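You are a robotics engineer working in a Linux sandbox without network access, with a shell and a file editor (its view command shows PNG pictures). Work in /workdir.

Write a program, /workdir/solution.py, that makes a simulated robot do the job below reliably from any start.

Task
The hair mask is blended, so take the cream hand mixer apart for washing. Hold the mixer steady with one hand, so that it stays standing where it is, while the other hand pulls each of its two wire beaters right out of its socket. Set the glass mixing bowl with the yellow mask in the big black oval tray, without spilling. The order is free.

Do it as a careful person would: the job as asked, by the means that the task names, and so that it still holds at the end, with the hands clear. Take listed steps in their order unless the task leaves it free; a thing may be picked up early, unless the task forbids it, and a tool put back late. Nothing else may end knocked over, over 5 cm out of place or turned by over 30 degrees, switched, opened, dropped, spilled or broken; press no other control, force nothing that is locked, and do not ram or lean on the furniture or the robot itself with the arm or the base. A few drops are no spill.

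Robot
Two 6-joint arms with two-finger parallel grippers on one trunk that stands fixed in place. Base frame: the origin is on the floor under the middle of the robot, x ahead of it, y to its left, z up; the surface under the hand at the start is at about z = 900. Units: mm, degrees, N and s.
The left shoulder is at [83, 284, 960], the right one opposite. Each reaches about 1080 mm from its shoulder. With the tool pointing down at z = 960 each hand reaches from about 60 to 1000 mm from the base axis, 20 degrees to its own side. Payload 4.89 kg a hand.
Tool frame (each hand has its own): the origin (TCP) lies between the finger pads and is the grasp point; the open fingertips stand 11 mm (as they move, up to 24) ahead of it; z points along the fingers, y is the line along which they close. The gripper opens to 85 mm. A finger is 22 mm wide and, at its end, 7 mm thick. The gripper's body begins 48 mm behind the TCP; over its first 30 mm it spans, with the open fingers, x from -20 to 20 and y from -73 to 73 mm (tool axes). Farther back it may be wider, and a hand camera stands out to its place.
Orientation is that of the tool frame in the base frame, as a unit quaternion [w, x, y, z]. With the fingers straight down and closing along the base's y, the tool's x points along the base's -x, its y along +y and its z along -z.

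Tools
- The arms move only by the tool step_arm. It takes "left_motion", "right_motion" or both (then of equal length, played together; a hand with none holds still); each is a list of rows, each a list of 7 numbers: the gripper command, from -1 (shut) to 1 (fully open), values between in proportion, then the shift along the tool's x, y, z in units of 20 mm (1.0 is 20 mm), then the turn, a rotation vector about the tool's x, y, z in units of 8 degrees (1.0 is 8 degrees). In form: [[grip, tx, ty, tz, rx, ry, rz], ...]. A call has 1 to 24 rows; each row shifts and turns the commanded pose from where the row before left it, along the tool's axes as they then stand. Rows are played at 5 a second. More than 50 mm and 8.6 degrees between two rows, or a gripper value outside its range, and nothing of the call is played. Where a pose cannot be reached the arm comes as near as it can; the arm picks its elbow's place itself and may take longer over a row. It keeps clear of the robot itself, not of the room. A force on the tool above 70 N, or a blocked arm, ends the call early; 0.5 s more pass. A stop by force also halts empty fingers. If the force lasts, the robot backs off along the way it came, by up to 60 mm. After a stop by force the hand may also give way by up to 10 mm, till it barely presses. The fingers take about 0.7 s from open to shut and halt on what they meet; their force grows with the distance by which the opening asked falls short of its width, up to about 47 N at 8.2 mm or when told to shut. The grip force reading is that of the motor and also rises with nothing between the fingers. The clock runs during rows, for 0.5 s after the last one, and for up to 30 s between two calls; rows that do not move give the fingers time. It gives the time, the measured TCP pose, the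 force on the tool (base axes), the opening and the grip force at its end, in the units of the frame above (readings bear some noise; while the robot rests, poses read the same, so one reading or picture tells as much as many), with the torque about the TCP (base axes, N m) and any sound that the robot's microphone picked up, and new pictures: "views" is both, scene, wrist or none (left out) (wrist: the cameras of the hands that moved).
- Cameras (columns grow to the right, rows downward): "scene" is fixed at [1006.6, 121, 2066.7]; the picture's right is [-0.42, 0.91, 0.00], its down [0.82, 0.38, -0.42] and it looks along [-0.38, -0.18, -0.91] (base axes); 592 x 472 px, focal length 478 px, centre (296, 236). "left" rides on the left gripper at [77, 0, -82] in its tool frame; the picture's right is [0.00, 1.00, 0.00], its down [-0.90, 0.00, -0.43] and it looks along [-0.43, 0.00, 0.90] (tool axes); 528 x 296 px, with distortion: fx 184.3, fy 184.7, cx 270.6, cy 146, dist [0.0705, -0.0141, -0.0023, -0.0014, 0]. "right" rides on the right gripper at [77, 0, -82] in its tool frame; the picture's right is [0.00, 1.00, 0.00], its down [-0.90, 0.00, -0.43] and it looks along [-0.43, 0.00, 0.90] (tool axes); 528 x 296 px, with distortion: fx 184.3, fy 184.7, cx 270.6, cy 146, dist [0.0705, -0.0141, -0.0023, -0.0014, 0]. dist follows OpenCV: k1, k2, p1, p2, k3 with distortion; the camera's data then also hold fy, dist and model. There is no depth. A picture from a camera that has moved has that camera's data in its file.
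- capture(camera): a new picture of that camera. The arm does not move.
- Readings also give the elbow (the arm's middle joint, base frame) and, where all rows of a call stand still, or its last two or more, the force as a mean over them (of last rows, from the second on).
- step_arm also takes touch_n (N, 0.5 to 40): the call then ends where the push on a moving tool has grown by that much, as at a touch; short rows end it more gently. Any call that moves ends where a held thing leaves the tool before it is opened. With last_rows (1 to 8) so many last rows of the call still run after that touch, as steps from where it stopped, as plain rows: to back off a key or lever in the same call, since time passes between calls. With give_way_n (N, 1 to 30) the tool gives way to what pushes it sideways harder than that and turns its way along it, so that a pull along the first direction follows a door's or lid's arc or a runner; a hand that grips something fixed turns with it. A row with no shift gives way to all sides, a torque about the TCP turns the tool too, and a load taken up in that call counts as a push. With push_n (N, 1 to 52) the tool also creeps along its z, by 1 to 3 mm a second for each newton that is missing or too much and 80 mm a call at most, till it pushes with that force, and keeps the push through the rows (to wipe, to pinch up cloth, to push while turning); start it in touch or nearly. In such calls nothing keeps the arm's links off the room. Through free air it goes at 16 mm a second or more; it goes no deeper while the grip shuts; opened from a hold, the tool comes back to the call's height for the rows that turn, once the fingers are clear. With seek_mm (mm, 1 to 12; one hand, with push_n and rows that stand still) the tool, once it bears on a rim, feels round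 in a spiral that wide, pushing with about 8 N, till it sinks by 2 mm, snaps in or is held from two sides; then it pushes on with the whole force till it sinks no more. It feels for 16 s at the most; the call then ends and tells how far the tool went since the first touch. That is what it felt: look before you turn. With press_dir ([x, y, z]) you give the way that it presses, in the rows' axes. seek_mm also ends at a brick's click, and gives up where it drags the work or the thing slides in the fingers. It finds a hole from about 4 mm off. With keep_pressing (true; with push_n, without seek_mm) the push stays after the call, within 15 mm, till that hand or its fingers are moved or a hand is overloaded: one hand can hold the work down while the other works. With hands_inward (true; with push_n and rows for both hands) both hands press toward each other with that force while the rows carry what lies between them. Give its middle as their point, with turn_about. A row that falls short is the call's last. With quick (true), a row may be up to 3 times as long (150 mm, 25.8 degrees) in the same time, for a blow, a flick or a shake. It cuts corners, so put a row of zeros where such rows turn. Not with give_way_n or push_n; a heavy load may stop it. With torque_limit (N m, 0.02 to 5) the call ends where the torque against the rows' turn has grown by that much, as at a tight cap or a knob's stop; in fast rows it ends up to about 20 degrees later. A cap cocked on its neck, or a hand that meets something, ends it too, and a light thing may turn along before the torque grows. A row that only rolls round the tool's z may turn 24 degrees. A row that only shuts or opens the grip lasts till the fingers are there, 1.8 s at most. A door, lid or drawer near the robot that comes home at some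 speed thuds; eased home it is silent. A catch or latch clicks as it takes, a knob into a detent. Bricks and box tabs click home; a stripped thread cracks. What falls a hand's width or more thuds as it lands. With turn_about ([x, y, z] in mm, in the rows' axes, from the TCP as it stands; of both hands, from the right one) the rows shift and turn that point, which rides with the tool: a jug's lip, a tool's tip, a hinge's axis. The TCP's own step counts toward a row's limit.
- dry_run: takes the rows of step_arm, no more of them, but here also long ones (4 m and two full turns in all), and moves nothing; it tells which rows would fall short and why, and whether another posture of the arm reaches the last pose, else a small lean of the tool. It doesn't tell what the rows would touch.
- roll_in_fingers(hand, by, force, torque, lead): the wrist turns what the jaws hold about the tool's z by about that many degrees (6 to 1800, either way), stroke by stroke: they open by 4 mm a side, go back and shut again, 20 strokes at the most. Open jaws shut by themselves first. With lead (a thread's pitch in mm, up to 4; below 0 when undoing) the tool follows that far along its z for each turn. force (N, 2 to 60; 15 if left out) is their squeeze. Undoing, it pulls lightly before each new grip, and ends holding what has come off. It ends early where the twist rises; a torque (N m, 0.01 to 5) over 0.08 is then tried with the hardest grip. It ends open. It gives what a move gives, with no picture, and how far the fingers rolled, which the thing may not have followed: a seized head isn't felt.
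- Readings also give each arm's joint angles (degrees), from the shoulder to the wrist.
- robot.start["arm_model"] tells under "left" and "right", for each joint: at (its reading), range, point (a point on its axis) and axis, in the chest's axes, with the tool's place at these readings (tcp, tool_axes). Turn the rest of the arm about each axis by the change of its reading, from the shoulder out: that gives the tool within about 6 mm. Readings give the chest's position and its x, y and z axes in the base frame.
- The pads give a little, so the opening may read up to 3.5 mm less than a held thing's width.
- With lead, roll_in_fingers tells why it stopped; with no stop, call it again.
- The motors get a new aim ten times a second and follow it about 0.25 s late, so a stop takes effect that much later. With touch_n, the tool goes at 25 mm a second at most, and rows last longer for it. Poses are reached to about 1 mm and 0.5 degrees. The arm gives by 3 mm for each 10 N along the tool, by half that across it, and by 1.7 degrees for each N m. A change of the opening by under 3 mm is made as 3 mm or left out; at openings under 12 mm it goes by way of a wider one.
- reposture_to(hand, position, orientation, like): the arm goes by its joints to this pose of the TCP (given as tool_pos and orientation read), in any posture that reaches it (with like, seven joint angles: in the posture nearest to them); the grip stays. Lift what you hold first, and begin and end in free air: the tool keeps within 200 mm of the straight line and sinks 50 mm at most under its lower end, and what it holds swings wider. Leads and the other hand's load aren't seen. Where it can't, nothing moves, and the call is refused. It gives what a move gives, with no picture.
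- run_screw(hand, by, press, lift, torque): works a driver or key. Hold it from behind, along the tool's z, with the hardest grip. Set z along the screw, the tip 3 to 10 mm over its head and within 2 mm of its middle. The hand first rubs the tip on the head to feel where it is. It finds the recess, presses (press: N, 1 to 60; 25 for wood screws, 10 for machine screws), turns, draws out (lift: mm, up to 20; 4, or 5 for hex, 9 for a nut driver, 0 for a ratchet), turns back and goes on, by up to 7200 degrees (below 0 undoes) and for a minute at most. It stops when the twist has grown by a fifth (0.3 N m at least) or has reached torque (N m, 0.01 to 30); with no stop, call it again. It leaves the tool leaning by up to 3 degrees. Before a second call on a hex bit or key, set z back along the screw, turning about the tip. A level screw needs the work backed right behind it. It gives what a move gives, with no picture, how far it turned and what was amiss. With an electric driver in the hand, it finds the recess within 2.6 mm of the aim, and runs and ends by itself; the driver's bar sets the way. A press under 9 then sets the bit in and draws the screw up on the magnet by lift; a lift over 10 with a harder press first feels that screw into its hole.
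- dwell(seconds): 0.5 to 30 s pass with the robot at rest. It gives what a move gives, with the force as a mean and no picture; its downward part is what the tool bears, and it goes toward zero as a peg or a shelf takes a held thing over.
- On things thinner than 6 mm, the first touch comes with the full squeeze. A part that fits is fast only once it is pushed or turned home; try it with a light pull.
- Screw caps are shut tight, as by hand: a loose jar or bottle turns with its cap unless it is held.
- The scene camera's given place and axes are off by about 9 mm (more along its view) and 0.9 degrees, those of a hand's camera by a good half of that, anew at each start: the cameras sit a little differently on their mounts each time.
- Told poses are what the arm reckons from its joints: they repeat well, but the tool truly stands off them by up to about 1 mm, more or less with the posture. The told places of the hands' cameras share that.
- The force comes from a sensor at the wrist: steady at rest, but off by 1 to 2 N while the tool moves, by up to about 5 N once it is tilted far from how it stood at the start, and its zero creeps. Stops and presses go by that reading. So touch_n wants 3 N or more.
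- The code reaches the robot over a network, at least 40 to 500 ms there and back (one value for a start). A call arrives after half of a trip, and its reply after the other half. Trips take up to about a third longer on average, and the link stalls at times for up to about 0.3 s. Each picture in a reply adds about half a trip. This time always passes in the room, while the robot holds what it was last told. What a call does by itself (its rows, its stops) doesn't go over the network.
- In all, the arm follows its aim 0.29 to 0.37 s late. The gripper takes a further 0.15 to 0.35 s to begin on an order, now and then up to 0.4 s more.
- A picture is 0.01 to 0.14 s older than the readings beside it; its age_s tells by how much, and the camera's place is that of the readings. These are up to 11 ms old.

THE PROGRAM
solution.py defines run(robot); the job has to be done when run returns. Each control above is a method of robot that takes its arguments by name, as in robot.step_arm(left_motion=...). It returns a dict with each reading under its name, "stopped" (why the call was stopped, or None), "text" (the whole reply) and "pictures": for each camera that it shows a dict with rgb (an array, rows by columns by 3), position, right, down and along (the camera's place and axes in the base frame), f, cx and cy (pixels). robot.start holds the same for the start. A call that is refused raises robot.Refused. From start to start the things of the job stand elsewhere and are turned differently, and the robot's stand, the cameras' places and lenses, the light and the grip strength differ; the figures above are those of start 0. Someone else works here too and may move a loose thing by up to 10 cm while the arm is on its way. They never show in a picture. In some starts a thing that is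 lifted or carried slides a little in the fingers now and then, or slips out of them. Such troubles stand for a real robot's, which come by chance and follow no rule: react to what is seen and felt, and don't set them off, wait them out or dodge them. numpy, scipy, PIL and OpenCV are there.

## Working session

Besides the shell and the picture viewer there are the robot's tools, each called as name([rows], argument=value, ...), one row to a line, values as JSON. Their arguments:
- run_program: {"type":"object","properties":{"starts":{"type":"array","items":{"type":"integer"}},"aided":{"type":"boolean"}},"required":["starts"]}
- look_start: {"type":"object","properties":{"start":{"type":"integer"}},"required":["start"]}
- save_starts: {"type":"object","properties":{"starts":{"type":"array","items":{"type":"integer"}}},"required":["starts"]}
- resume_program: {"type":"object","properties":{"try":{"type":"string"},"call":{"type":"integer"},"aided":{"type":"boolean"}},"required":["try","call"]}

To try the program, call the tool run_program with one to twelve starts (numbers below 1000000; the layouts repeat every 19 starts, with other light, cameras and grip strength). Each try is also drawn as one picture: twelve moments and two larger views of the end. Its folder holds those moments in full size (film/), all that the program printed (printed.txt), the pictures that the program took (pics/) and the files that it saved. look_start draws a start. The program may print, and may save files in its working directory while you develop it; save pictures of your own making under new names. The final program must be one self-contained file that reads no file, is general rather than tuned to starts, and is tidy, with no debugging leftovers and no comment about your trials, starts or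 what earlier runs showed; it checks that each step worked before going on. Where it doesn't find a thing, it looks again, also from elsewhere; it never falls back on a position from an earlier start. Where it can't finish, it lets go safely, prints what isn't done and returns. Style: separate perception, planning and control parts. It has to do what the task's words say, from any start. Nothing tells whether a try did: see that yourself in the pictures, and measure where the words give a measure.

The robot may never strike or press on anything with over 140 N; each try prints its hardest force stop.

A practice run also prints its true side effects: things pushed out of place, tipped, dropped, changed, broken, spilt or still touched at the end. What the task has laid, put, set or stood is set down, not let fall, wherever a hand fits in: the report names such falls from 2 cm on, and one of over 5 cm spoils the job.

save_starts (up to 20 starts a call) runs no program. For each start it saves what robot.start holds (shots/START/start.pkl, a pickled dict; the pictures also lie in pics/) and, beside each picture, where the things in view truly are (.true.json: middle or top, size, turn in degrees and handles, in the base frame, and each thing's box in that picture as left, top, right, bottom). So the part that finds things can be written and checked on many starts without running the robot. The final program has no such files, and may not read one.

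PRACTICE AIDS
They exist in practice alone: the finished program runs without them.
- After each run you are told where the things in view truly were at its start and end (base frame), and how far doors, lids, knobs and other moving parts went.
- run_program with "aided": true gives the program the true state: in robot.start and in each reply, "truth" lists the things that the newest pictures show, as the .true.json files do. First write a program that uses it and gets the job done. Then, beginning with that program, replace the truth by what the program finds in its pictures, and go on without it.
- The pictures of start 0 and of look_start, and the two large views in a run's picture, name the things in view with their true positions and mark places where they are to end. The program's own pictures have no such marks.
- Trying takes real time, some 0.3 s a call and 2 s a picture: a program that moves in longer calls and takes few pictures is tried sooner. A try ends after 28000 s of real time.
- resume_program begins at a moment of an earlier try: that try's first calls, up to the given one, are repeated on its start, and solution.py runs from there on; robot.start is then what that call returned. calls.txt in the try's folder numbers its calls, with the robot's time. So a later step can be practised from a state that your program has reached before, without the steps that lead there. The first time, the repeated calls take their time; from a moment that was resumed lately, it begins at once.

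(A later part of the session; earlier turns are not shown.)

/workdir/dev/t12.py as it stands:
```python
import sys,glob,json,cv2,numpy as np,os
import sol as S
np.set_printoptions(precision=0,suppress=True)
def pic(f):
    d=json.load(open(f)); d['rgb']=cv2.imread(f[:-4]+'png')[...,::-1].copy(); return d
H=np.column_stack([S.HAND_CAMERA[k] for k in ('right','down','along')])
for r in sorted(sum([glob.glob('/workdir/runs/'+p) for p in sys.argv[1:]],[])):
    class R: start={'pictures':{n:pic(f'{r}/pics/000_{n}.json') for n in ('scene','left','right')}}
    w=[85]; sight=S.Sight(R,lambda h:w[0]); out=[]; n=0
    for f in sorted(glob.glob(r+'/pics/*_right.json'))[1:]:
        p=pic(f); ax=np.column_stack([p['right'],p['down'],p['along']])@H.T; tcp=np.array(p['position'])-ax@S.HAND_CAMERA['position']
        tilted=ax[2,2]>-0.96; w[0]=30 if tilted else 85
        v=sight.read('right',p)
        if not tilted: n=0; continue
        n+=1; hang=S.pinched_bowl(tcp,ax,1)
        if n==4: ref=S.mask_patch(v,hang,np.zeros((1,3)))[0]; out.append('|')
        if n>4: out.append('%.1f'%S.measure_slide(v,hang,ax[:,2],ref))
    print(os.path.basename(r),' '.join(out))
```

run_program(starts=[224,225,226,227,228,229,230,231,232,233,234,235], aided=false)

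```text
start 224: the program ran to its end; ended at 152 s after 90 calls; force stops 0; side effects: none; picture: runs/020_start224/film.png
truly, at the start (base frame, mm): hand mixer middle [554.0, 167.0, 988.0], turned -88.0 degrees; glass mixing bowl middle [560.0, 362.0, 937.0], turned -62.0 degrees; black tray top [758.0, -324.0, 904.0], turned -28.0 degrees; left beater middle [524.0, 292.0, 1051.0], turned 90.0 degrees; right beater middle [567.0, 292.0, 1051.0], turned 90.0 degrees; mixer eject button middle [545.0, 103.0, 1044.0], slid to -0.0 (shut 0.0, open 7.0); mixer speed slider middle [542.0, 101.0, 1001.0], slid to -0.0 (shut 0.0, open 24.0); green lid of the storage pot middle [555.0, 535.0, 962.0], turned -84.0 degrees; white storage pot middle [555.0, 535.0, 933.0], turned -84.0 degrees
truly, at the end (base frame, mm): hand mixer middle [554.0, 167.0, 988.0], turned -90.0 degrees; left mixer spindle middle [524.0, 218.0, 1051.0], turned to -0.0 degrees (shut 0.0, open 360.0); right mixer spindle middle [567.0, 217.0, 1051.0], turned to 0.0 degrees (shut 0.0, open 360.0); glass mixing bowl middle [782.0, -315.0, 941.0], turned -80.0 degrees; black tray top [758.0, -324.0, 904.0], turned -28.0 degrees; green lid of the storage pot middle [555.0, 535.0, 962.0], turned -84.0 degrees; right beater middle [387.0, 594.0, 912.0], turned -160.0 degrees; left beater middle [324.0, 512.0, 912.0], turned -18.0 degrees; white storage pot middle [555.0, 535.0, 933.0], turned -84.0 degrees; spoon middle [585.0, 705.0, 909.0], turned -82.0 degrees; silicone spatula middle [518.0, 810.0, 906.0], turned -87.0 degrees; comb middle [310.0, -310.0, 902.0], turned -95.0 degrees
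truly, parts that move: mixer eject button slides from 0 (shut) to 7 (open) mm: -0 at the start, -0 to -0 on the way, -0 at the end; mixer speed slider slides from 0 (shut) to 24 (open) mm: -0 at the start, -0 to -0 on the way, -0 at the end; left mixer spindle turns from 0 (shut) to 360 (open) degrees: -0 at the start, -0 to -0 on the way, -0 at the end; right mixer spindle turns from 0 (shut) to 360 (open) degrees: 0 at the start, 0 to 0 on the way, 0 at the end

start 225: the program ran to its end; ended at 158 s after 90 calls; force stops 0; side effects: none; picture: runs/020_start225/film.png
truly, at the start (base frame, mm): hand mixer middle [604.0, 167.0, 988.0], turned -88.0 degrees; glass mixing bowl middle [612.0, 353.0, 937.0], turned 155.0 degrees; black tray top [808.0, -324.0, 904.0], turned -28.0 degrees; left beater middle [574.0, 292.0, 1051.0], turned 90.0 degrees; right beater middle [617.0, 292.0, 1051.0], turned 90.0 degrees; mixer eject button middle [595.0, 103.0, 1044.0], slid to -0.0 (shut 0.0, open 7.0); mixer speed slider middle [592.0, 101.0, 1001.0], slid to -0.0 (shut 0.0, open 24.0); green lid of the storage pot middle [605.0, 535.0, 962.0], turned -84.0 degrees; white storage pot middle [605.0, 535.0, 933.0], turned -84.0 degrees; comb middle [360.0, -310.0, 902.0], turned -95.0 degrees
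truly, at the end (base frame, mm): hand mixer middle [602.0, 168.0, 988.0], turned -89.0 degrees; left mixer spindle middle [572.0, 218.0, 1051.0], turned to -0.0 degrees (shut 0.0, open 360.0); right mixer spindle middle [615.0, 218.0, 1051.0], turned to 0.0 degrees (shut 0.0, open 360.0); glass mixing bowl middle [795.0, -341.0, 941.0], turned 165.0 degrees; black tray top [808.0, -324.0, 904.0], turned -28.0 degrees; right beater middle [445.0, 603.0, 912.0], turned -160.0 degrees; green lid of the storage pot middle [605.0, 535.0, 962.0], turned -84.0 degrees; left beater middle [373.0, 512.0, 912.0], turned -16.0 degrees; white storage pot middle [605.0, 535.0, 933.0], turned -84.0 degrees; spoon middle [635.0, 705.0, 909.0], turned -82.0 degrees; silicone spatula middle [568.0, 810.0, 906.0], turned -87.0 degrees; comb middle [360.0, -310.0, 902.0], turned -95.0 degrees
truly, parts that move: mixer eject button slides from 0 (shut) to 7 (open) mm: -0 at the start, -0 to -0 on the way, -0 at the end; mixer speed slider slides from 0 (shut) to 24 (open) mm: -0 at the start, -0 to -0 on the way, -0 at the end; left mixer spindle turns from 0 (shut) to 360 (open) degrees: -0 at the start, -0 to -0 on the way, -0 at the end; right mixer spindle turns from 0 (shut) to 360 (open) degrees: 0 at the start, 0 to 0 on the way, 0 at the end; microwave door turns from 0 (shut) to 100 (open) degrees: 0 at the start, 0 to 0 on the way, 0 at the end

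start 226: the program ran to its end; ended at 155 s after 90 calls; force stops 0; side effects: none; picture: runs/020_start226/film.png
truly, at the start (base frame, mm): hand mixer middle [554.0, 167.0, 988.0], turned -88.0 degrees; left mixer spindle middle [524.0, 217.0, 1051.0], turned to -0.0 degrees (shut 0.0, open 360.0); right mixer spindle middle [567.0, 217.0, 1051.0], turned to 0.0 degrees (shut 0.0, open 360.0); glass mixing bowl middle [566.0, 361.0, 937.0], turned -18.0 degrees; black tray top [758.0, -324.0, 904.0], turned -28.0 degrees; green lid of the storage pot middle [555.0, 535.0, 962.0], turned -84.0 degrees; left beater middle [524.0, 292.0, 1051.0], turned 90.0 degrees; right beater middle [567.0, 292.0, 1051.0], turned 90.0 degrees; white storage pot middle [555.0, 535.0, 933.0], turned -84.0 degrees; mixer speed slider middle [542.0, 101.0, 1001.0], slid to -0.0 (shut 0.0, open 24.0); spoon middle [585.0, 705.0, 909.0], turned -82.0 degrees; brown lid of the conditioner jar middle [790.0, 423.0, 987.0], turned 120.0 degrees; jar of deep conditioner middle [790.0, 423.0, 945.0], turned 120.0 degrees; silicone spatula middle [518.0, 810.0, 906.0], turned -87.0 degrees; measuring jug middle [765.0, 725.0, 972.0], turned -125.0 degrees; comb middle [310.0, -310.0, 902.0], turned -95.0 degrees
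truly, at the end (base frame, mm): hand mixer middle [553.0, 167.0, 988.0], turned -89.0 degrees; left mixer spindle middle [522.0, 217.0, 1051.0], turned to -0.0 degrees (shut 0.0, open 360.0); right mixer spindle middle [565.0, 217.0, 1051.0], turned to 0.0 degrees (shut 0.0, open 360.0); glass mixing bowl middle [769.0, -344.0, 941.0], turned 14.0 degrees; black tray top [758.0, -324.0, 904.0], turned -28.0 degrees; green lid of the storage pot middle [555.0, 535.0, 962.0], turned -84.0 degrees; right beater middle [397.0, 593.0, 912.0], turned -161.0 degrees; left beater middle [324.0, 522.0, 912.0], turned -16.0 degrees; white storage pot middle [555.0, 535.0, 933.0], turned -84.0 degrees; spoon middle [585.0, 705.0, 909.0], turned -82.0 degrees; silicone spatula middle [518.0, 810.0, 906.0], turned -87.0 degrees; comb middle [310.0, -310.0, 902.0], turned -95.0 degrees
truly, parts that move: left mixer spindle turns from 0 (shut) to 360 (open) degrees: -0 at the start, -0 to -0 on the way, -0 at the end; right mixer spindle turns from 0 (shut) to 360 (open) degrees: 0 at the start, 0 to 0 on the way, 0 at the end; mixer speed slider slides from 0 (shut) to 24 (open) mm: -0 at the start, -0 to -0 on the way, -0 at the end; mixer eject button slides from 0 (shut) to 7 (open) mm: -0 at the start, -0 to -0 on the way, -0 at the end; microwave door turns from 0 (shut) to 100 (open) degrees: 0 at the start, 0 to 0 on the way, 0 at the end

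start 227: the program ran to its end; ended at 181 s after 88 calls; force stops 0; side effects: none; picture: runs/020_start227/film.png
truly, at the start (base frame, mm): hand mixer middle [554.0, 167.0, 988.0], turned -88.0 degrees; left mixer spindle middle [524.0, 217.0, 1051.0], turned to -0.0 degrees (shut 0.0, open 360.0); right mixer spindle middle [567.0, 217.0, 1051.0], turned to 0.0 degrees (shut 0.0, open 360.0); glass mixing bowl middle [512.0, 363.0, 937.0], turned -83.0 degrees; black tray top [758.0, -324.0, 904.0], turned -28.0 degrees; left beater middle [524.0, 292.0, 1051.0], turned 90.0 degrees; right beater middle [567.0, 292.0, 1051.0], turned 90.0 degrees; mixer eject button middle [545.0, 103.0, 1044.0], slid to -0.0 (shut 0.0, open 7.0); green lid of the storage pot middle [555.0, 535.0, 962.0], turned -84.0 degrees; white storage pot middle [555.0, 535.0, 933.0], turned -84.0 degrees; comb middle [310.0, -310.0, 902.0], turned -95.0 degrees; brown lid of the conditioner jar middle [790.0, 423.0, 987.0], turned 120.0 degrees; jar of deep conditioner middle [790.0, 423.0, 945.0], turned 120.0 degrees; spoon middle [585.0, 705.0, 909.0], turned -82.0 degrees
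truly, at the end (base frame, mm): hand mixer middle [555.0, 168.0, 988.0], turned -89.0 degrees; left mixer spindle middle [524.0, 218.0, 1051.0], turned to 0.0 degrees (shut 0.0, open 360.0); glass mixing bowl middle [761.0, -330.0, 941.0], turned -81.0 degrees; black tray top [758.0, -324.0, 904.0], turned -28.0 degrees; green lid of the storage pot middle [555.0, 535.0, 962.0], turned -84.0 degrees; right beater middle [386.0, 586.0, 912.0], turned -158.0 degrees; white storage pot middle [555.0, 535.0, 933.0], turned -84.0 degrees; left beater middle [322.0, 515.0, 912.0], turned -17.0 degrees; spoon middle [585.0, 705.0, 909.0], turned -82.0 degrees; silicone spatula middle [518.0, 810.0, 906.0], turned -87.0 degrees; comb middle [310.0, -310.0, 902.0], turned -95.0 degrees
truly, parts that move: left mixer spindle turns from 0 (shut) to 360 (open) degrees: -0 at the start, -0 to -0 on the way, 0 at the end; right mixer spindle turns from 0 (shut) to 360 (open) degrees: 0 at the start, 0 to 0 on the way, -0 at the end; mixer eject button slides from 0 (shut) to 7 (open) mm: -0 at the start, -0 to -0 on the way, -0 at the end; mixer speed slider slides from 0 (shut) to 24 (open) mm: -0 at the start, -0 to -0 on the way, -0 at the end; microwave door turns from 0 (shut) to 100 (open) degrees: 0 at the start, 0 to 0 on the way, 0 at the end

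start 228: the program ran to its end; ended at 170 s after 92 calls; force stops 0; side effects: none; picture: runs/020_start228/film.png
truly, at the start (base frame, mm): hand mixer middle [604.0, 117.0, 988.0], turned -88.0 degrees; glass mixing bowl middle [625.0, 292.0, 937.0], turned 98.0 degrees; black tray top [808.0, -374.0, 904.0], turned -28.0 degrees; mixer speed slider middle [592.0, 51.0, 1001.0], slid to -0.0 (shut 0.0, open 24.0); left beater middle [574.0, 242.0, 1051.0], turned 90.0 degrees; right beater middle [617.0, 242.0, 1051.0], turned 90.0 degrees; comb middle [360.0, -360.0, 902.0], turned -95.0 degrees
truly, at the end (base frame, mm): hand mixer middle [605.0, 117.0, 988.0], turned -90.0 degrees; left mixer spindle middle [574.0, 168.0, 1051.0], turned to 0.0 degrees (shut 0.0, open 360.0); right mixer spindle middle [617.0, 167.0, 1051.0], turned to -0.0 degrees (shut 0.0, open 360.0); glass mixing bowl middle [817.0, -379.0, 941.0], turned 138.0 degrees; black tray top [808.0, -374.0, 904.0], turned -28.0 degrees; left beater middle [415.0, 503.0, 912.0], turned -18.0 degrees; green lid of the storage pot middle [605.0, 485.0, 962.0], turned -84.0 degrees; right beater middle [325.0, 423.0, 912.0], turned -157.0 degrees; white storage pot middle [605.0, 485.0, 933.0], turned -84.0 degrees; silicone spatula middle [568.0, 760.0, 906.0], turned -87.0 degrees; spoon middle [635.0, 655.0, 909.0], turned -82.0 degrees; comb middle [360.0, -360.0, 902.0], turned -95.0 degrees
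truly, parts that move: mixer speed slider slides from 0 (shut) to 24 (open) mm: -0 at the start, -0 to -0 on the way, -0 at the end; mixer eject button slides from 0 (shut) to 7 (open) mm: -0 at the start, -0 to -0 on the way, -0 at the end; left mixer spindle turns from 0 (shut) to 360 (open) degrees: -0 at the start, -0 to -0 on the way, 0 at the end; right mixer spindle turns from 0 (shut) to 360 (open) degrees: 0 at the start, 0 to 0 on the way, -0 at the end; microwave door turns from 0 (shut) to 100 (open) degrees: 0 at the start, 0 to 0 on the way, 0 at the end

start 229: the program ran to its end; ended at 203 s after 112 calls; force stops 0; side effects: none; picture: runs/020_start229/film.png
truly, at the start (base frame, mm): hand mixer middle [604.0, 167.0, 988.0], turned -88.0 degrees; glass mixing bowl middle [577.0, 377.0, 937.0], turned -89.0 degrees; black tray top [808.0, -324.0, 904.0], turned -28.0 degrees; left beater middle [574.0, 292.0, 1051.0], turned 90.0 degrees; right beater middle [617.0, 292.0, 1051.0], turned 90.0 degrees; mixer eject button middle [595.0, 103.0, 1044.0], slid to -0.0 (shut 0.0, open 7.0); mixer speed slider middle [592.0, 101.0, 1001.0], slid to -0.0 (shut 0.0, open 24.0); green lid of the storage pot middle [605.0, 535.0, 962.0], turned -84.0 degrees; white storage pot middle [605.0, 535.0, 933.0], turned -84.0 degrees
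truly, at the end (base frame, mm): hand mixer middle [605.0, 169.0, 988.0], turned -90.0 degrees; glass mixing bowl middle [816.0, -318.0, 941.0], turned -89.0 degrees; black tray top [808.0, -324.0, 904.0], turned -28.0 degrees; right beater middle [450.0, 555.0, 912.0], turned -163.0 degrees; green lid of the storage pot middle [605.0, 535.0, 962.0], turned -84.0 degrees; left beater middle [375.0, 510.0, 912.0], turned -17.0 degrees; white storage pot middle [605.0, 535.0, 933.0], turned -84.0 degrees; spoon middle [635.0, 705.0, 909.0], turned -82.0 degrees; silicone spatula middle [568.0, 810.0, 906.0], turned -87.0 degrees; comb middle [360.0, -310.0, 902.0], turned -95.0 degrees
truly, parts that move: mixer eject button slides from 0 (shut) to 7 (open) mm: -0 at the start, -0 to -0 on the way, -0 at the end; mixer speed slider slides from 0 (shut) to 24 (open) mm: -0 at the start, -0 to -0 on the way, -0 at the end; left mixer spindle turns from 0 (shut) to 360 (open) degrees: -0 at the start, -0 to -0 on the way, 0 at the end; right mixer spindle turns from 0 (shut) to 360 (open) degrees: 0 at the start, 0 to 0 on the way, -0 at the end; top right kitchen unit drawer slides from 0 (shut) to 475 (open) mm: 0 at the start, 0 to 0 on the way, 0 at the end; microwave door turns from 0 (shut) to 100 (open) degrees: 0 at the start, 0 to 0 on the way, 0 at the end

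start 230: the program ran to its end; ended at 144 s after 90 calls; force stops 0; side effects: none; picture: runs/020_start230/film.png
truly, at the start (base frame, mm): hand mixer middle [554.0, 167.0, 988.0], turned -88.0 degrees; left mixer spindle middle [524.0, 217.0, 1051.0], turned to -0.0 degrees (shut 0.0, open 360.0); right mixer spindle middle [567.0, 217.0, 1051.0], turned to 0.0 degrees (shut 0.0, open 360.0); glass mixing bowl middle [572.0, 334.0, 937.0], turned -95.0 degrees; black tray top [758.0, -324.0, 904.0], turned -28.0 degrees; right beater middle [567.0, 292.0, 1051.0], turned 90.0 degrees; left beater middle [524.0, 292.0, 1051.0], turned 90.0 degrees; green lid of the storage pot middle [555.0, 535.0, 962.0], turned -84.0 degrees; white storage pot middle [555.0, 535.0, 933.0], turned -84.0 degrees; brown lid of the conditioner jar middle [790.0, 423.0, 987.0], turned 120.0 degrees; jar of deep conditioner middle [790.0, 423.0, 945.0], turned 120.0 degrees; spoon middle [585.0, 705.0, 909.0], turned -82.0 degrees; comb middle [310.0, -310.0, 902.0], turned -95.0 degrees; measuring jug middle [765.0, 725.0, 972.0], turned -125.0 degrees; lid middle [905.0, 565.0, 974.0], turned -80.0 degrees; silicone spatula middle [518.0, 810.0, 906.0], turned -87.0 degrees
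truly, at the end (base frame, mm): hand mixer middle [554.0, 167.0, 988.0], turned -89.0 degrees; left mixer spindle middle [523.0, 217.0, 1051.0], turned to -0.0 degrees (shut 0.0, open 360.0); right mixer spindle middle [566.0, 217.0, 1051.0], turned to 0.0 degrees (shut 0.0, open 360.0); glass mixing bowl middle [755.0, -306.0, 941.0], turned -55.0 degrees; black tray top [758.0, -324.0, 904.0], turned -28.0 degrees; green lid of the storage pot middle [555.0, 535.0, 962.0], turned -84.0 degrees; right beater middle [396.0, 584.0, 912.0], turned -157.0 degrees; left beater middle [325.0, 524.0, 912.0], turned -18.0 degrees; white storage pot middle [555.0, 535.0, 933.0], turned -84.0 degrees; spoon middle [585.0, 705.0, 909.0], turned -82.0 degrees; silicone spatula middle [518.0, 810.0, 906.0], turned -87.0 degrees; comb middle [310.0, -310.0, 902.0], turned -95.0 degrees
truly, parts that move: left mixer spindle turns from 0 (shut) to 360 (open) degrees: -0 at the start, -0 to -0 on the way, -0 at the end; right mixer spindle turns from 0 (shut) to 360 (open) degrees: 0 at the start, 0 to 0 on the way, 0 at the end; mixer eject button slides from 0 (shut) to 7 (open) mm: -0 at the start, -0 to -0 on the way, -0 at the end; mixer speed slider slides from 0 (shut) to 24 (open) mm: -0 at the start, -0 to -0 on the way, -0 at the end; microwave door turns from 0 (shut) to 100 (open) degrees: 0 at the start, 0 to 0 on the way, 0 at the end

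start 231: the program ran to its end; ended at 178 s after 94 calls; force stops 0; side effects: none; picture: runs/020_start231/film.png
truly, at the start (base frame, mm): hand mixer middle [604.0, 167.0, 988.0], turned -88.0 degrees; glass mixing bowl middle [662.0, 339.0, 937.0], turned -172.0 degrees; black tray top [808.0, -324.0, 904.0], turned -28.0 degrees; left beater middle [574.0, 292.0, 1051.0], turned 90.0 degrees; right beater middle [617.0, 292.0, 1051.0], turned 90.0 degrees; mixer eject button middle [595.0, 103.0, 1044.0], slid to -0.0 (shut 0.0, open 7.0); mixer speed slider middle [592.0, 101.0, 1001.0], slid to -0.0 (shut 0.0, open 24.0); green lid of the storage pot middle [605.0, 535.0, 962.0], turned -84.0 degrees; comb middle [360.0, -310.0, 902.0], turned -95.0 degrees; white storage pot middle [605.0, 535.0, 933.0], turned -84.0 degrees
truly, at the end (base frame, mm): hand mixer middle [603.0, 168.0, 988.0], turned -90.0 degrees; left mixer spindle middle [573.0, 218.0, 1051.0], turned to -0.0 degrees (shut 0.0, open 360.0); right mixer spindle middle [616.0, 218.0, 1051.0], turned to 0.0 degrees (shut 0.0, open 360.0); glass mixing bowl middle [803.0, -357.0, 941.0], turned -123.0 degrees; black tray top [808.0, -324.0, 904.0], turned -28.0 degrees; right beater middle [448.0, 592.0, 912.0], turned -159.0 degrees; green lid of the storage pot middle [605.0, 535.0, 962.0], turned -84.0 degrees; left beater middle [375.0, 512.0, 912.0], turned -19.0 degrees; white storage pot middle [605.0, 535.0, 933.0], turned -84.0 degrees; spoon middle [635.0, 705.0, 909.0], turned -82.0 degrees; silicone spatula middle [568.0, 810.0, 906.0], turned -87.0 degrees; comb middle [360.0, -310.0, 902.0], turned -95.0 degrees
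truly, parts that move: mixer eject button slides from 0 (shut) to 7 (open) mm: -0 at the start, -0 to -0 on the way, -0 at the end; mixer speed slider slides from 0 (shut) to 24 (open) mm: -0 at the start, -0 to -0 on the way, -0 at the end; left mixer spindle turns from 0 (shut) to 360 (open) degrees: -0 at the start, -0 to -0 on the way, -0 at the end; right mixer spindle turns from 0 (shut) to 360 (open) degrees: 0 at the start, 0 to 0 on the way, 0 at the end; microwave door turns from 0 (shut) to 100 (open) degrees: 0 at the start, 0 to 0 on the way, 0 at the end

start 232: the program ran to its end; ended at 168 s after 90 calls; force stops 0; side effects: none; picture: runs/020_start232/film.png
truly, at the start (base frame, mm): hand mixer middle [554.0, 167.0, 988.0], turned -88.0 degrees; glass mixing bowl middle [546.0, 357.0, 937.0], turned 8.0 degrees; black tray top [758.0, -324.0, 904.0], turned -28.0 degrees; left beater middle [524.0, 292.0, 1051.0], turned 90.0 degrees; mixer eject button middle [545.0, 103.0, 1044.0], slid to -0.0 (shut 0.0, open 7.0); right beater middle [567.0, 292.0, 1051.0], turned 90.0 degrees; mixer speed slider middle [542.0, 101.0, 1001.0], slid to -0.0 (shut 0.0, open 24.0); green lid of the storage pot middle [555.0, 535.0, 962.0], turned -84.0 degrees; white storage pot middle [555.0, 535.0, 933.0], turned -84.0 degrees; comb middle [310.0, -310.0, 902.0], turned -95.0 degrees
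truly, at the end (base frame, mm): hand mixer middle [554.0, 167.0, 988.0], turned -90.0 degrees; left mixer spindle middle [523.0, 217.0, 1051.0], turned to -0.1 degrees (shut 0.0, open 360.0); right mixer spindle middle [566.0, 217.0, 1051.0], turned to 0.1 degrees (shut 0.0, open 360.0); glass mixing bowl middle [769.0, -330.0, 941.0], turned 30.0 degrees; black tray top [758.0, -324.0, 904.0], turned -28.0 degrees; green lid of the storage pot middle [555.0, 535.0, 962.0], turned -84.0 degrees; right beater middle [397.0, 583.0, 912.0], turned -161.0 degrees; left beater middle [324.0, 523.0, 912.0], turned -17.0 degrees; white storage pot middle [555.0, 535.0, 933.0], turned -84.0 degrees; spoon middle [585.0, 705.0, 909.0], turned -82.0 degrees; silicone spatula middle [518.0, 810.0, 906.0], turned -87.0 degrees; comb middle [310.0, -310.0, 902.0], turned -95.0 degrees
truly, parts that move: mixer eject button slides from 0 (shut) to 7 (open) mm: -0 at the start, -0 to -0 on the way, -0 at the end; mixer speed slider slides from 0 (shut) to 24 (open) mm: -0 at the start, -0 to -0 on the way, -0 at the end; left mixer spindle turns from 0 (shut) to 360 (open) degrees: -0 at the start, -0.1 to -0 on the way, -0.1 at the end; right mixer spindle turns from 0 (shut) to 360 (open) degrees: 0 at the start, 0 to 0.1 on the way, 0.1 at the end; microwave door turns from 0 (shut) to 100 (open) degrees: 0 at the start, 0 to 0 on the way, 0 at the end

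start 233: the program ran to its end; ended at 171 s after 90 calls; force stops 0; side effects: none; picture: runs/020_start233/film.png
truly, at the start (base frame, mm): hand mixer middle [604.0, 117.0, 988.0], turned -88.0 degrees; glass mixing bowl middle [654.0, 310.0, 937.0], turned 172.0 degrees; black tray top [808.0, -374.0, 904.0], turned -28.0 degrees; mixer eject button middle [595.0, 53.0, 1044.0], slid to -0.0 (shut 0.0, open 7.0); left beater middle [574.0, 242.0, 1051.0], turned 90.0 degrees; right beater middle [617.0, 242.0, 1051.0], turned 90.0 degrees; mixer speed slider middle [592.0, 51.0, 1001.0], slid to -0.0 (shut 0.0, open 24.0); green lid of the storage pot middle [605.0, 485.0, 962.0], turned -84.0 degrees; white storage pot middle [605.0, 485.0, 933.0], turned -84.0 degrees
truly, at the end (base frame, mm): hand mixer middle [604.0, 118.0, 988.0], turned -89.0 degrees; left mixer spindle middle [573.0, 168.0, 1051.0], turned to 0.0 degrees (shut 0.0, open 360.0); right mixer spindle middle [616.0, 168.0, 1051.0], turned to -0.0 degrees (shut 0.0, open 360.0); glass mixing bowl middle [808.0, -388.0, 941.0], turned -169.0 degrees; black tray top [808.0, -374.0, 904.0], turned -28.0 degrees; right beater middle [447.0, 520.0, 912.0], turned -159.0 degrees; green lid of the storage pot middle [605.0, 485.0, 962.0], turned -84.0 degrees; left beater middle [375.0, 463.0, 912.0], turned -19.0 degrees; white storage pot middle [605.0, 485.0, 933.0], turned -84.0 degrees; silicone spatula middle [568.0, 760.0, 906.0], turned -87.0 degrees; spoon middle [635.0, 655.0, 909.0], turned -82.0 degrees; comb middle [360.0, -360.0, 902.0], turned -95.0 degrees
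truly, parts that move: mixer eject button slides from 0 (shut) to 7 (open) mm: -0 at the start, -0 to -0 on the way, -0 at the end; mixer speed slider slides from 0 (shut) to 24 (open) mm: -0 at the start, -0 to -0 on the way, -0 at the end; left mixer spindle turns from 0 (shut) to 360 (open) degrees: -0 at the start, -0 to -0 on the way, 0 at the end; right mixer spindle turns from 0 (shut) to 360 (open) degrees: 0 at the start, 0 to 0 on the way, -0 at the end; microwave door turns from 0 (shut) to 100 (open) degrees: 0 at the start, 0 to 0 on the way, 0 at the end

start 234: the program ran to its end; ended at 165 s after 90 calls; force stops 0; side effects: none; picture: runs/020_start234/film.png
truly, at the start (base frame, mm): hand mixer middle [554.0, 167.0, 988.0], turned -88.0 degrees; glass mixing bowl middle [622.0, 348.0, 937.0], turned 92.0 degrees; black tray top [758.0, -324.0, 904.0], turned -28.0 degrees; left beater middle [524.0, 292.0, 1051.0], turned 90.0 degrees; right beater middle [567.0, 292.0, 1051.0], turned 90.0 degrees; mixer eject button middle [545.0, 103.0, 1044.0], slid to -0.0 (shut 0.0, open 7.0); mixer speed slider middle [542.0, 101.0, 1001.0], slid to -0.0 (shut 0.0, open 24.0); green lid of the storage pot middle [555.0, 535.0, 962.0], turned -84.0 degrees; white storage pot middle [555.0, 535.0, 933.0], turned -84.0 degrees; comb middle [310.0, -310.0, 902.0], turned -95.0 degrees
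truly, at the end (base frame, mm): hand mixer middle [555.0, 168.0, 988.0], turned -90.0 degrees; left mixer spindle middle [525.0, 218.0, 1051.0], turned to -0.0 degrees (shut 0.0, open 360.0); right mixer spindle middle [568.0, 218.0, 1051.0], turned to 0.0 degrees (shut 0.0, open 360.0); glass mixing bowl middle [761.0, -320.0, 941.0], turned 98.0 degrees; black tray top [758.0, -324.0, 904.0], turned -28.0 degrees; green lid of the storage pot middle [555.0, 535.0, 962.0], turned -84.0 degrees; right beater middle [396.0, 592.0, 912.0], turned -158.0 degrees; left beater middle [324.0, 514.0, 912.0], turned -18.0 degrees; white storage pot middle [555.0, 535.0, 933.0], turned -84.0 degrees; spoon middle [585.0, 705.0, 909.0], turned -82.0 degrees; silicone spatula middle [518.0, 810.0, 906.0], turned -87.0 degrees; comb middle [310.0, -310.0, 902.0], turned -95.0 degrees
truly, parts that move: mixer eject button slides from 0 (shut) to 7 (open) mm: -0 at the start, -0 to -0 on the way, -0 at the end; mixer speed slider slides from 0 (shut) to 24 (open) mm: -0 at the start, -0 to -0 on the way, -0 at the end; left mixer spindle turns from 0 (shut) to 360 (open) degrees: -0 at the start, -0 to -0 on the way, -0 at the end; right mixer spindle turns from 0 (shut) to 360 (open) degrees: 0 at the start, 0 to 0 on the way, 0 at the end

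start 235: the program ran to its end; ended at 159 s after 90 calls; force stops 0; side effects: none; picture: runs/020_start235/film.png
truly, at the start (base frame, mm): hand mixer middle [554.0, 167.0, 988.0], turned -88.0 degrees; left mixer spindle middle [524.0, 217.0, 1051.0], turned to -0.0 degrees (shut 0.0, open 360.0); right mixer spindle middle [567.0, 217.0, 1051.0], turned to 0.0 degrees (shut 0.0, open 360.0); glass mixing bowl middle [623.0, 351.0, 937.0], turned -87.0 degrees; black tray top [758.0, -324.0, 904.0], turned -28.0 degrees; left beater middle [524.0, 292.0, 1051.0], turned 90.0 degrees; right beater middle [567.0, 292.0, 1051.0], turned 90.0 degrees; mixer eject button middle [545.0, 103.0, 1044.0], slid to -0.0 (shut 0.0, open 7.0); mixer speed slider middle [542.0, 101.0, 1001.0], slid to -0.0 (shut 0.0, open 24.0); green lid of the storage pot middle [555.0, 535.0, 962.0], turned -84.0 degrees; white storage pot middle [555.0, 535.0, 933.0], turned -84.0 degrees; brown lid of the conditioner jar middle [790.0, 423.0, 987.0], turned 120.0 degrees; spoon middle [585.0, 705.0, 909.0], turned -82.0 degrees; jar of deep conditioner middle [790.0, 423.0, 945.0], turned 120.0 degrees
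truly, at the end (base frame, mm): hand mixer middle [554.0, 168.0, 988.0], turned -90.0 degrees; left mixer spindle middle [524.0, 218.0, 1051.0], turned to 0.0 degrees (shut 0.0, open 360.0); right mixer spindle middle [567.0, 218.0, 1051.0], turned to -0.0 degrees (shut 0.0, open 360.0); glass mixing bowl middle [760.0, -323.0, 941.0], turned -57.0 degrees; black tray top [758.0, -324.0, 904.0], turned -28.0 degrees; green lid of the storage pot middle [555.0, 535.0, 962.0], turned -84.0 degrees; right beater middle [399.0, 605.0, 912.0], turned -160.0 degrees; left beater middle [325.0, 513.0, 912.0], turned -18.0 degrees; white storage pot middle [555.0, 535.0, 933.0], turned -84.0 degrees; spoon middle [585.0, 705.0, 909.0], turned -82.0 degrees; silicone spatula middle [518.0, 810.0, 906.0], turned -87.0 degrees; comb middle [310.0, -310.0, 902.0], turned -95.0 degrees
truly, parts that move: left mixer spindle turns from 0 (shut) to 360 (open) degrees: -0 at the start, -0 to -0 on the way, 0 at the end; right mixer spindle turns from 0 (shut) to 360 (open) degrees: 0 at the start, 0 to 0 on the way, -0 at the end; mixer eject button slides from 0 (shut) to 7 (open) mm: -0 at the start, -0 to -0 on the way, -0 at the end; mixer speed slider slides from 0 (shut) to 24 (open) mm: -0 at the start, -0 to -0 on the way, -0 at the end; microwave door turns from 0 (shut) to 100 (open) degrees: 0 at the start, 0 to 0 on the way, 0 at the end
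```

```bash
cd /workdir/dev && python t12.py '020_*'; cat /workdir/runs/020_*/printed.txt | wc -c; md5sum /workdir/solution.py /workdir/runs/020_start235/solution.py /workdir/runs/019_start212/solution.py; python - <<'E'
import cv2,glob,numpy as np
ims=[]
for r in sorted(glob.glob('/workdir/runs/019_*')+glob.glob('/workdir/runs/020_*')):
    f=sorted(glob.glob(r+'/pics/*_scene.png'))[-1]; im=cv2.resize(cv2.imread(f),(330,263),interpolation=cv2.INTER_AREA)
    cv2.putText(im,r[-3:],(4,18),0,0.6,(255,255,255),2); ims.append(im)
cv2.imwrite('/workdir/dev/ends.png',np.vstack([np.hstack(ims[i:i+6]) for i in range(0,24,6)]))
E
```

```text
020_start224 | 0.5 2.5 1.5 1.5 1.0 0.5 2.0
020_start225 | 0.0 0.0 0.5 0.5 0.0 0.0 0.0
020_start226 | 0.0 0.0 0.5 2.0 1.0 0.5 0.0
020_start227 | 0.0 0.5 2.0 0.5 1.0 0.5
020_start228 | 0.0 1.0 1.0 0.5 0.5 1.5 0.0
020_start229 | 6.5 12.5 | 0.0 0.5 1.0 1.0 2.5 2.5
020_start230 | 0.0 1.0 1.0 1.0 1.0 0.5 0.0
020_start231 | 0.0 1.0 1.0 1.0 1.0 0.0 0.0
020_start232 | 0.0 0.5 0.5 1.5 2.0 0.0 0.0
020_start233 | 0.0 1.0 1.0 4.5 2.5 3.5 4.0
020_start234 | 0.0 1.5 2.0 2.0 2.0 5.0 5.5
020_start235 | 0.0 1.5 2.5 2.0 2.0 1.0 0.5
0
008a1ccf7b68460f2a636520ee030074  /workdir/solution.py
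008a1ccf7b68460f2a636520ee030074  /workdir/runs/020_start235/solution.py
008a1ccf7b68460f2a636520ee030074  /workdir/runs/019_start212/solution.py
```

View /workdir/dev/ends.png

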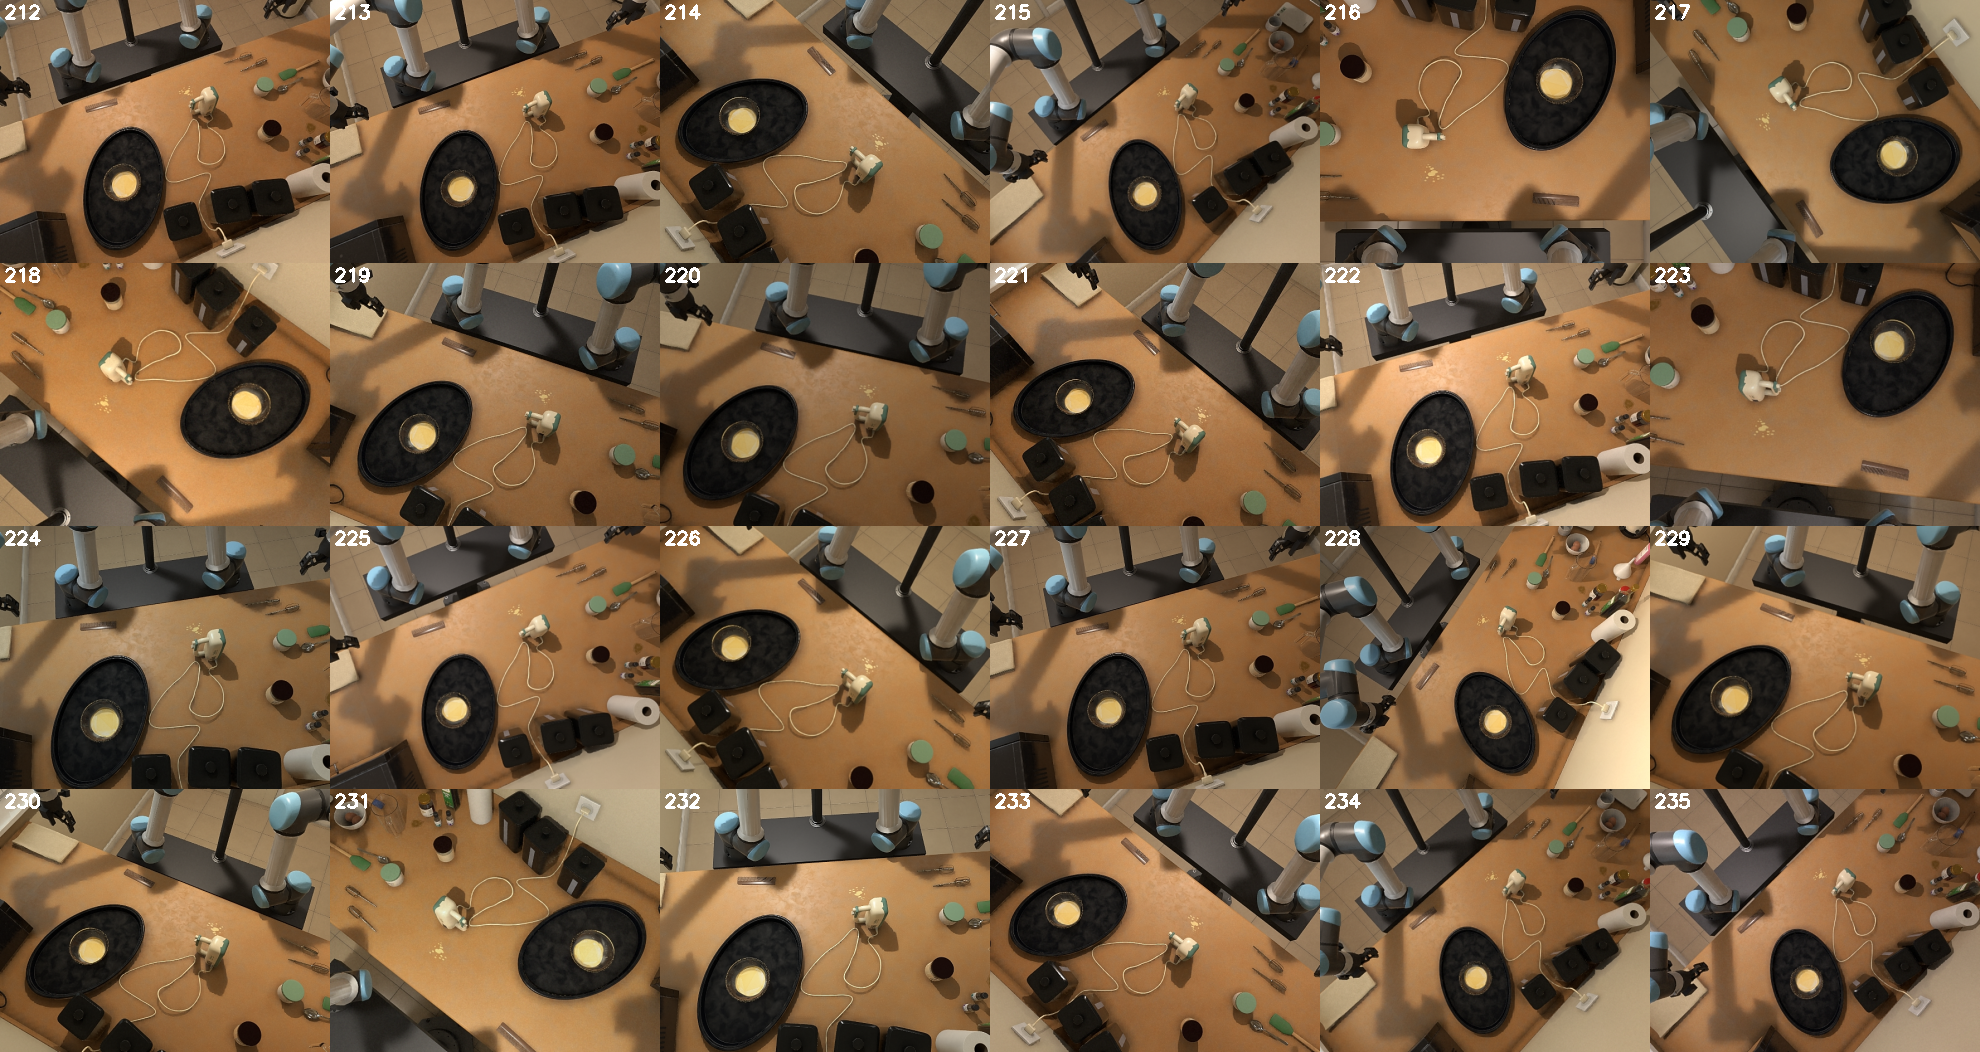

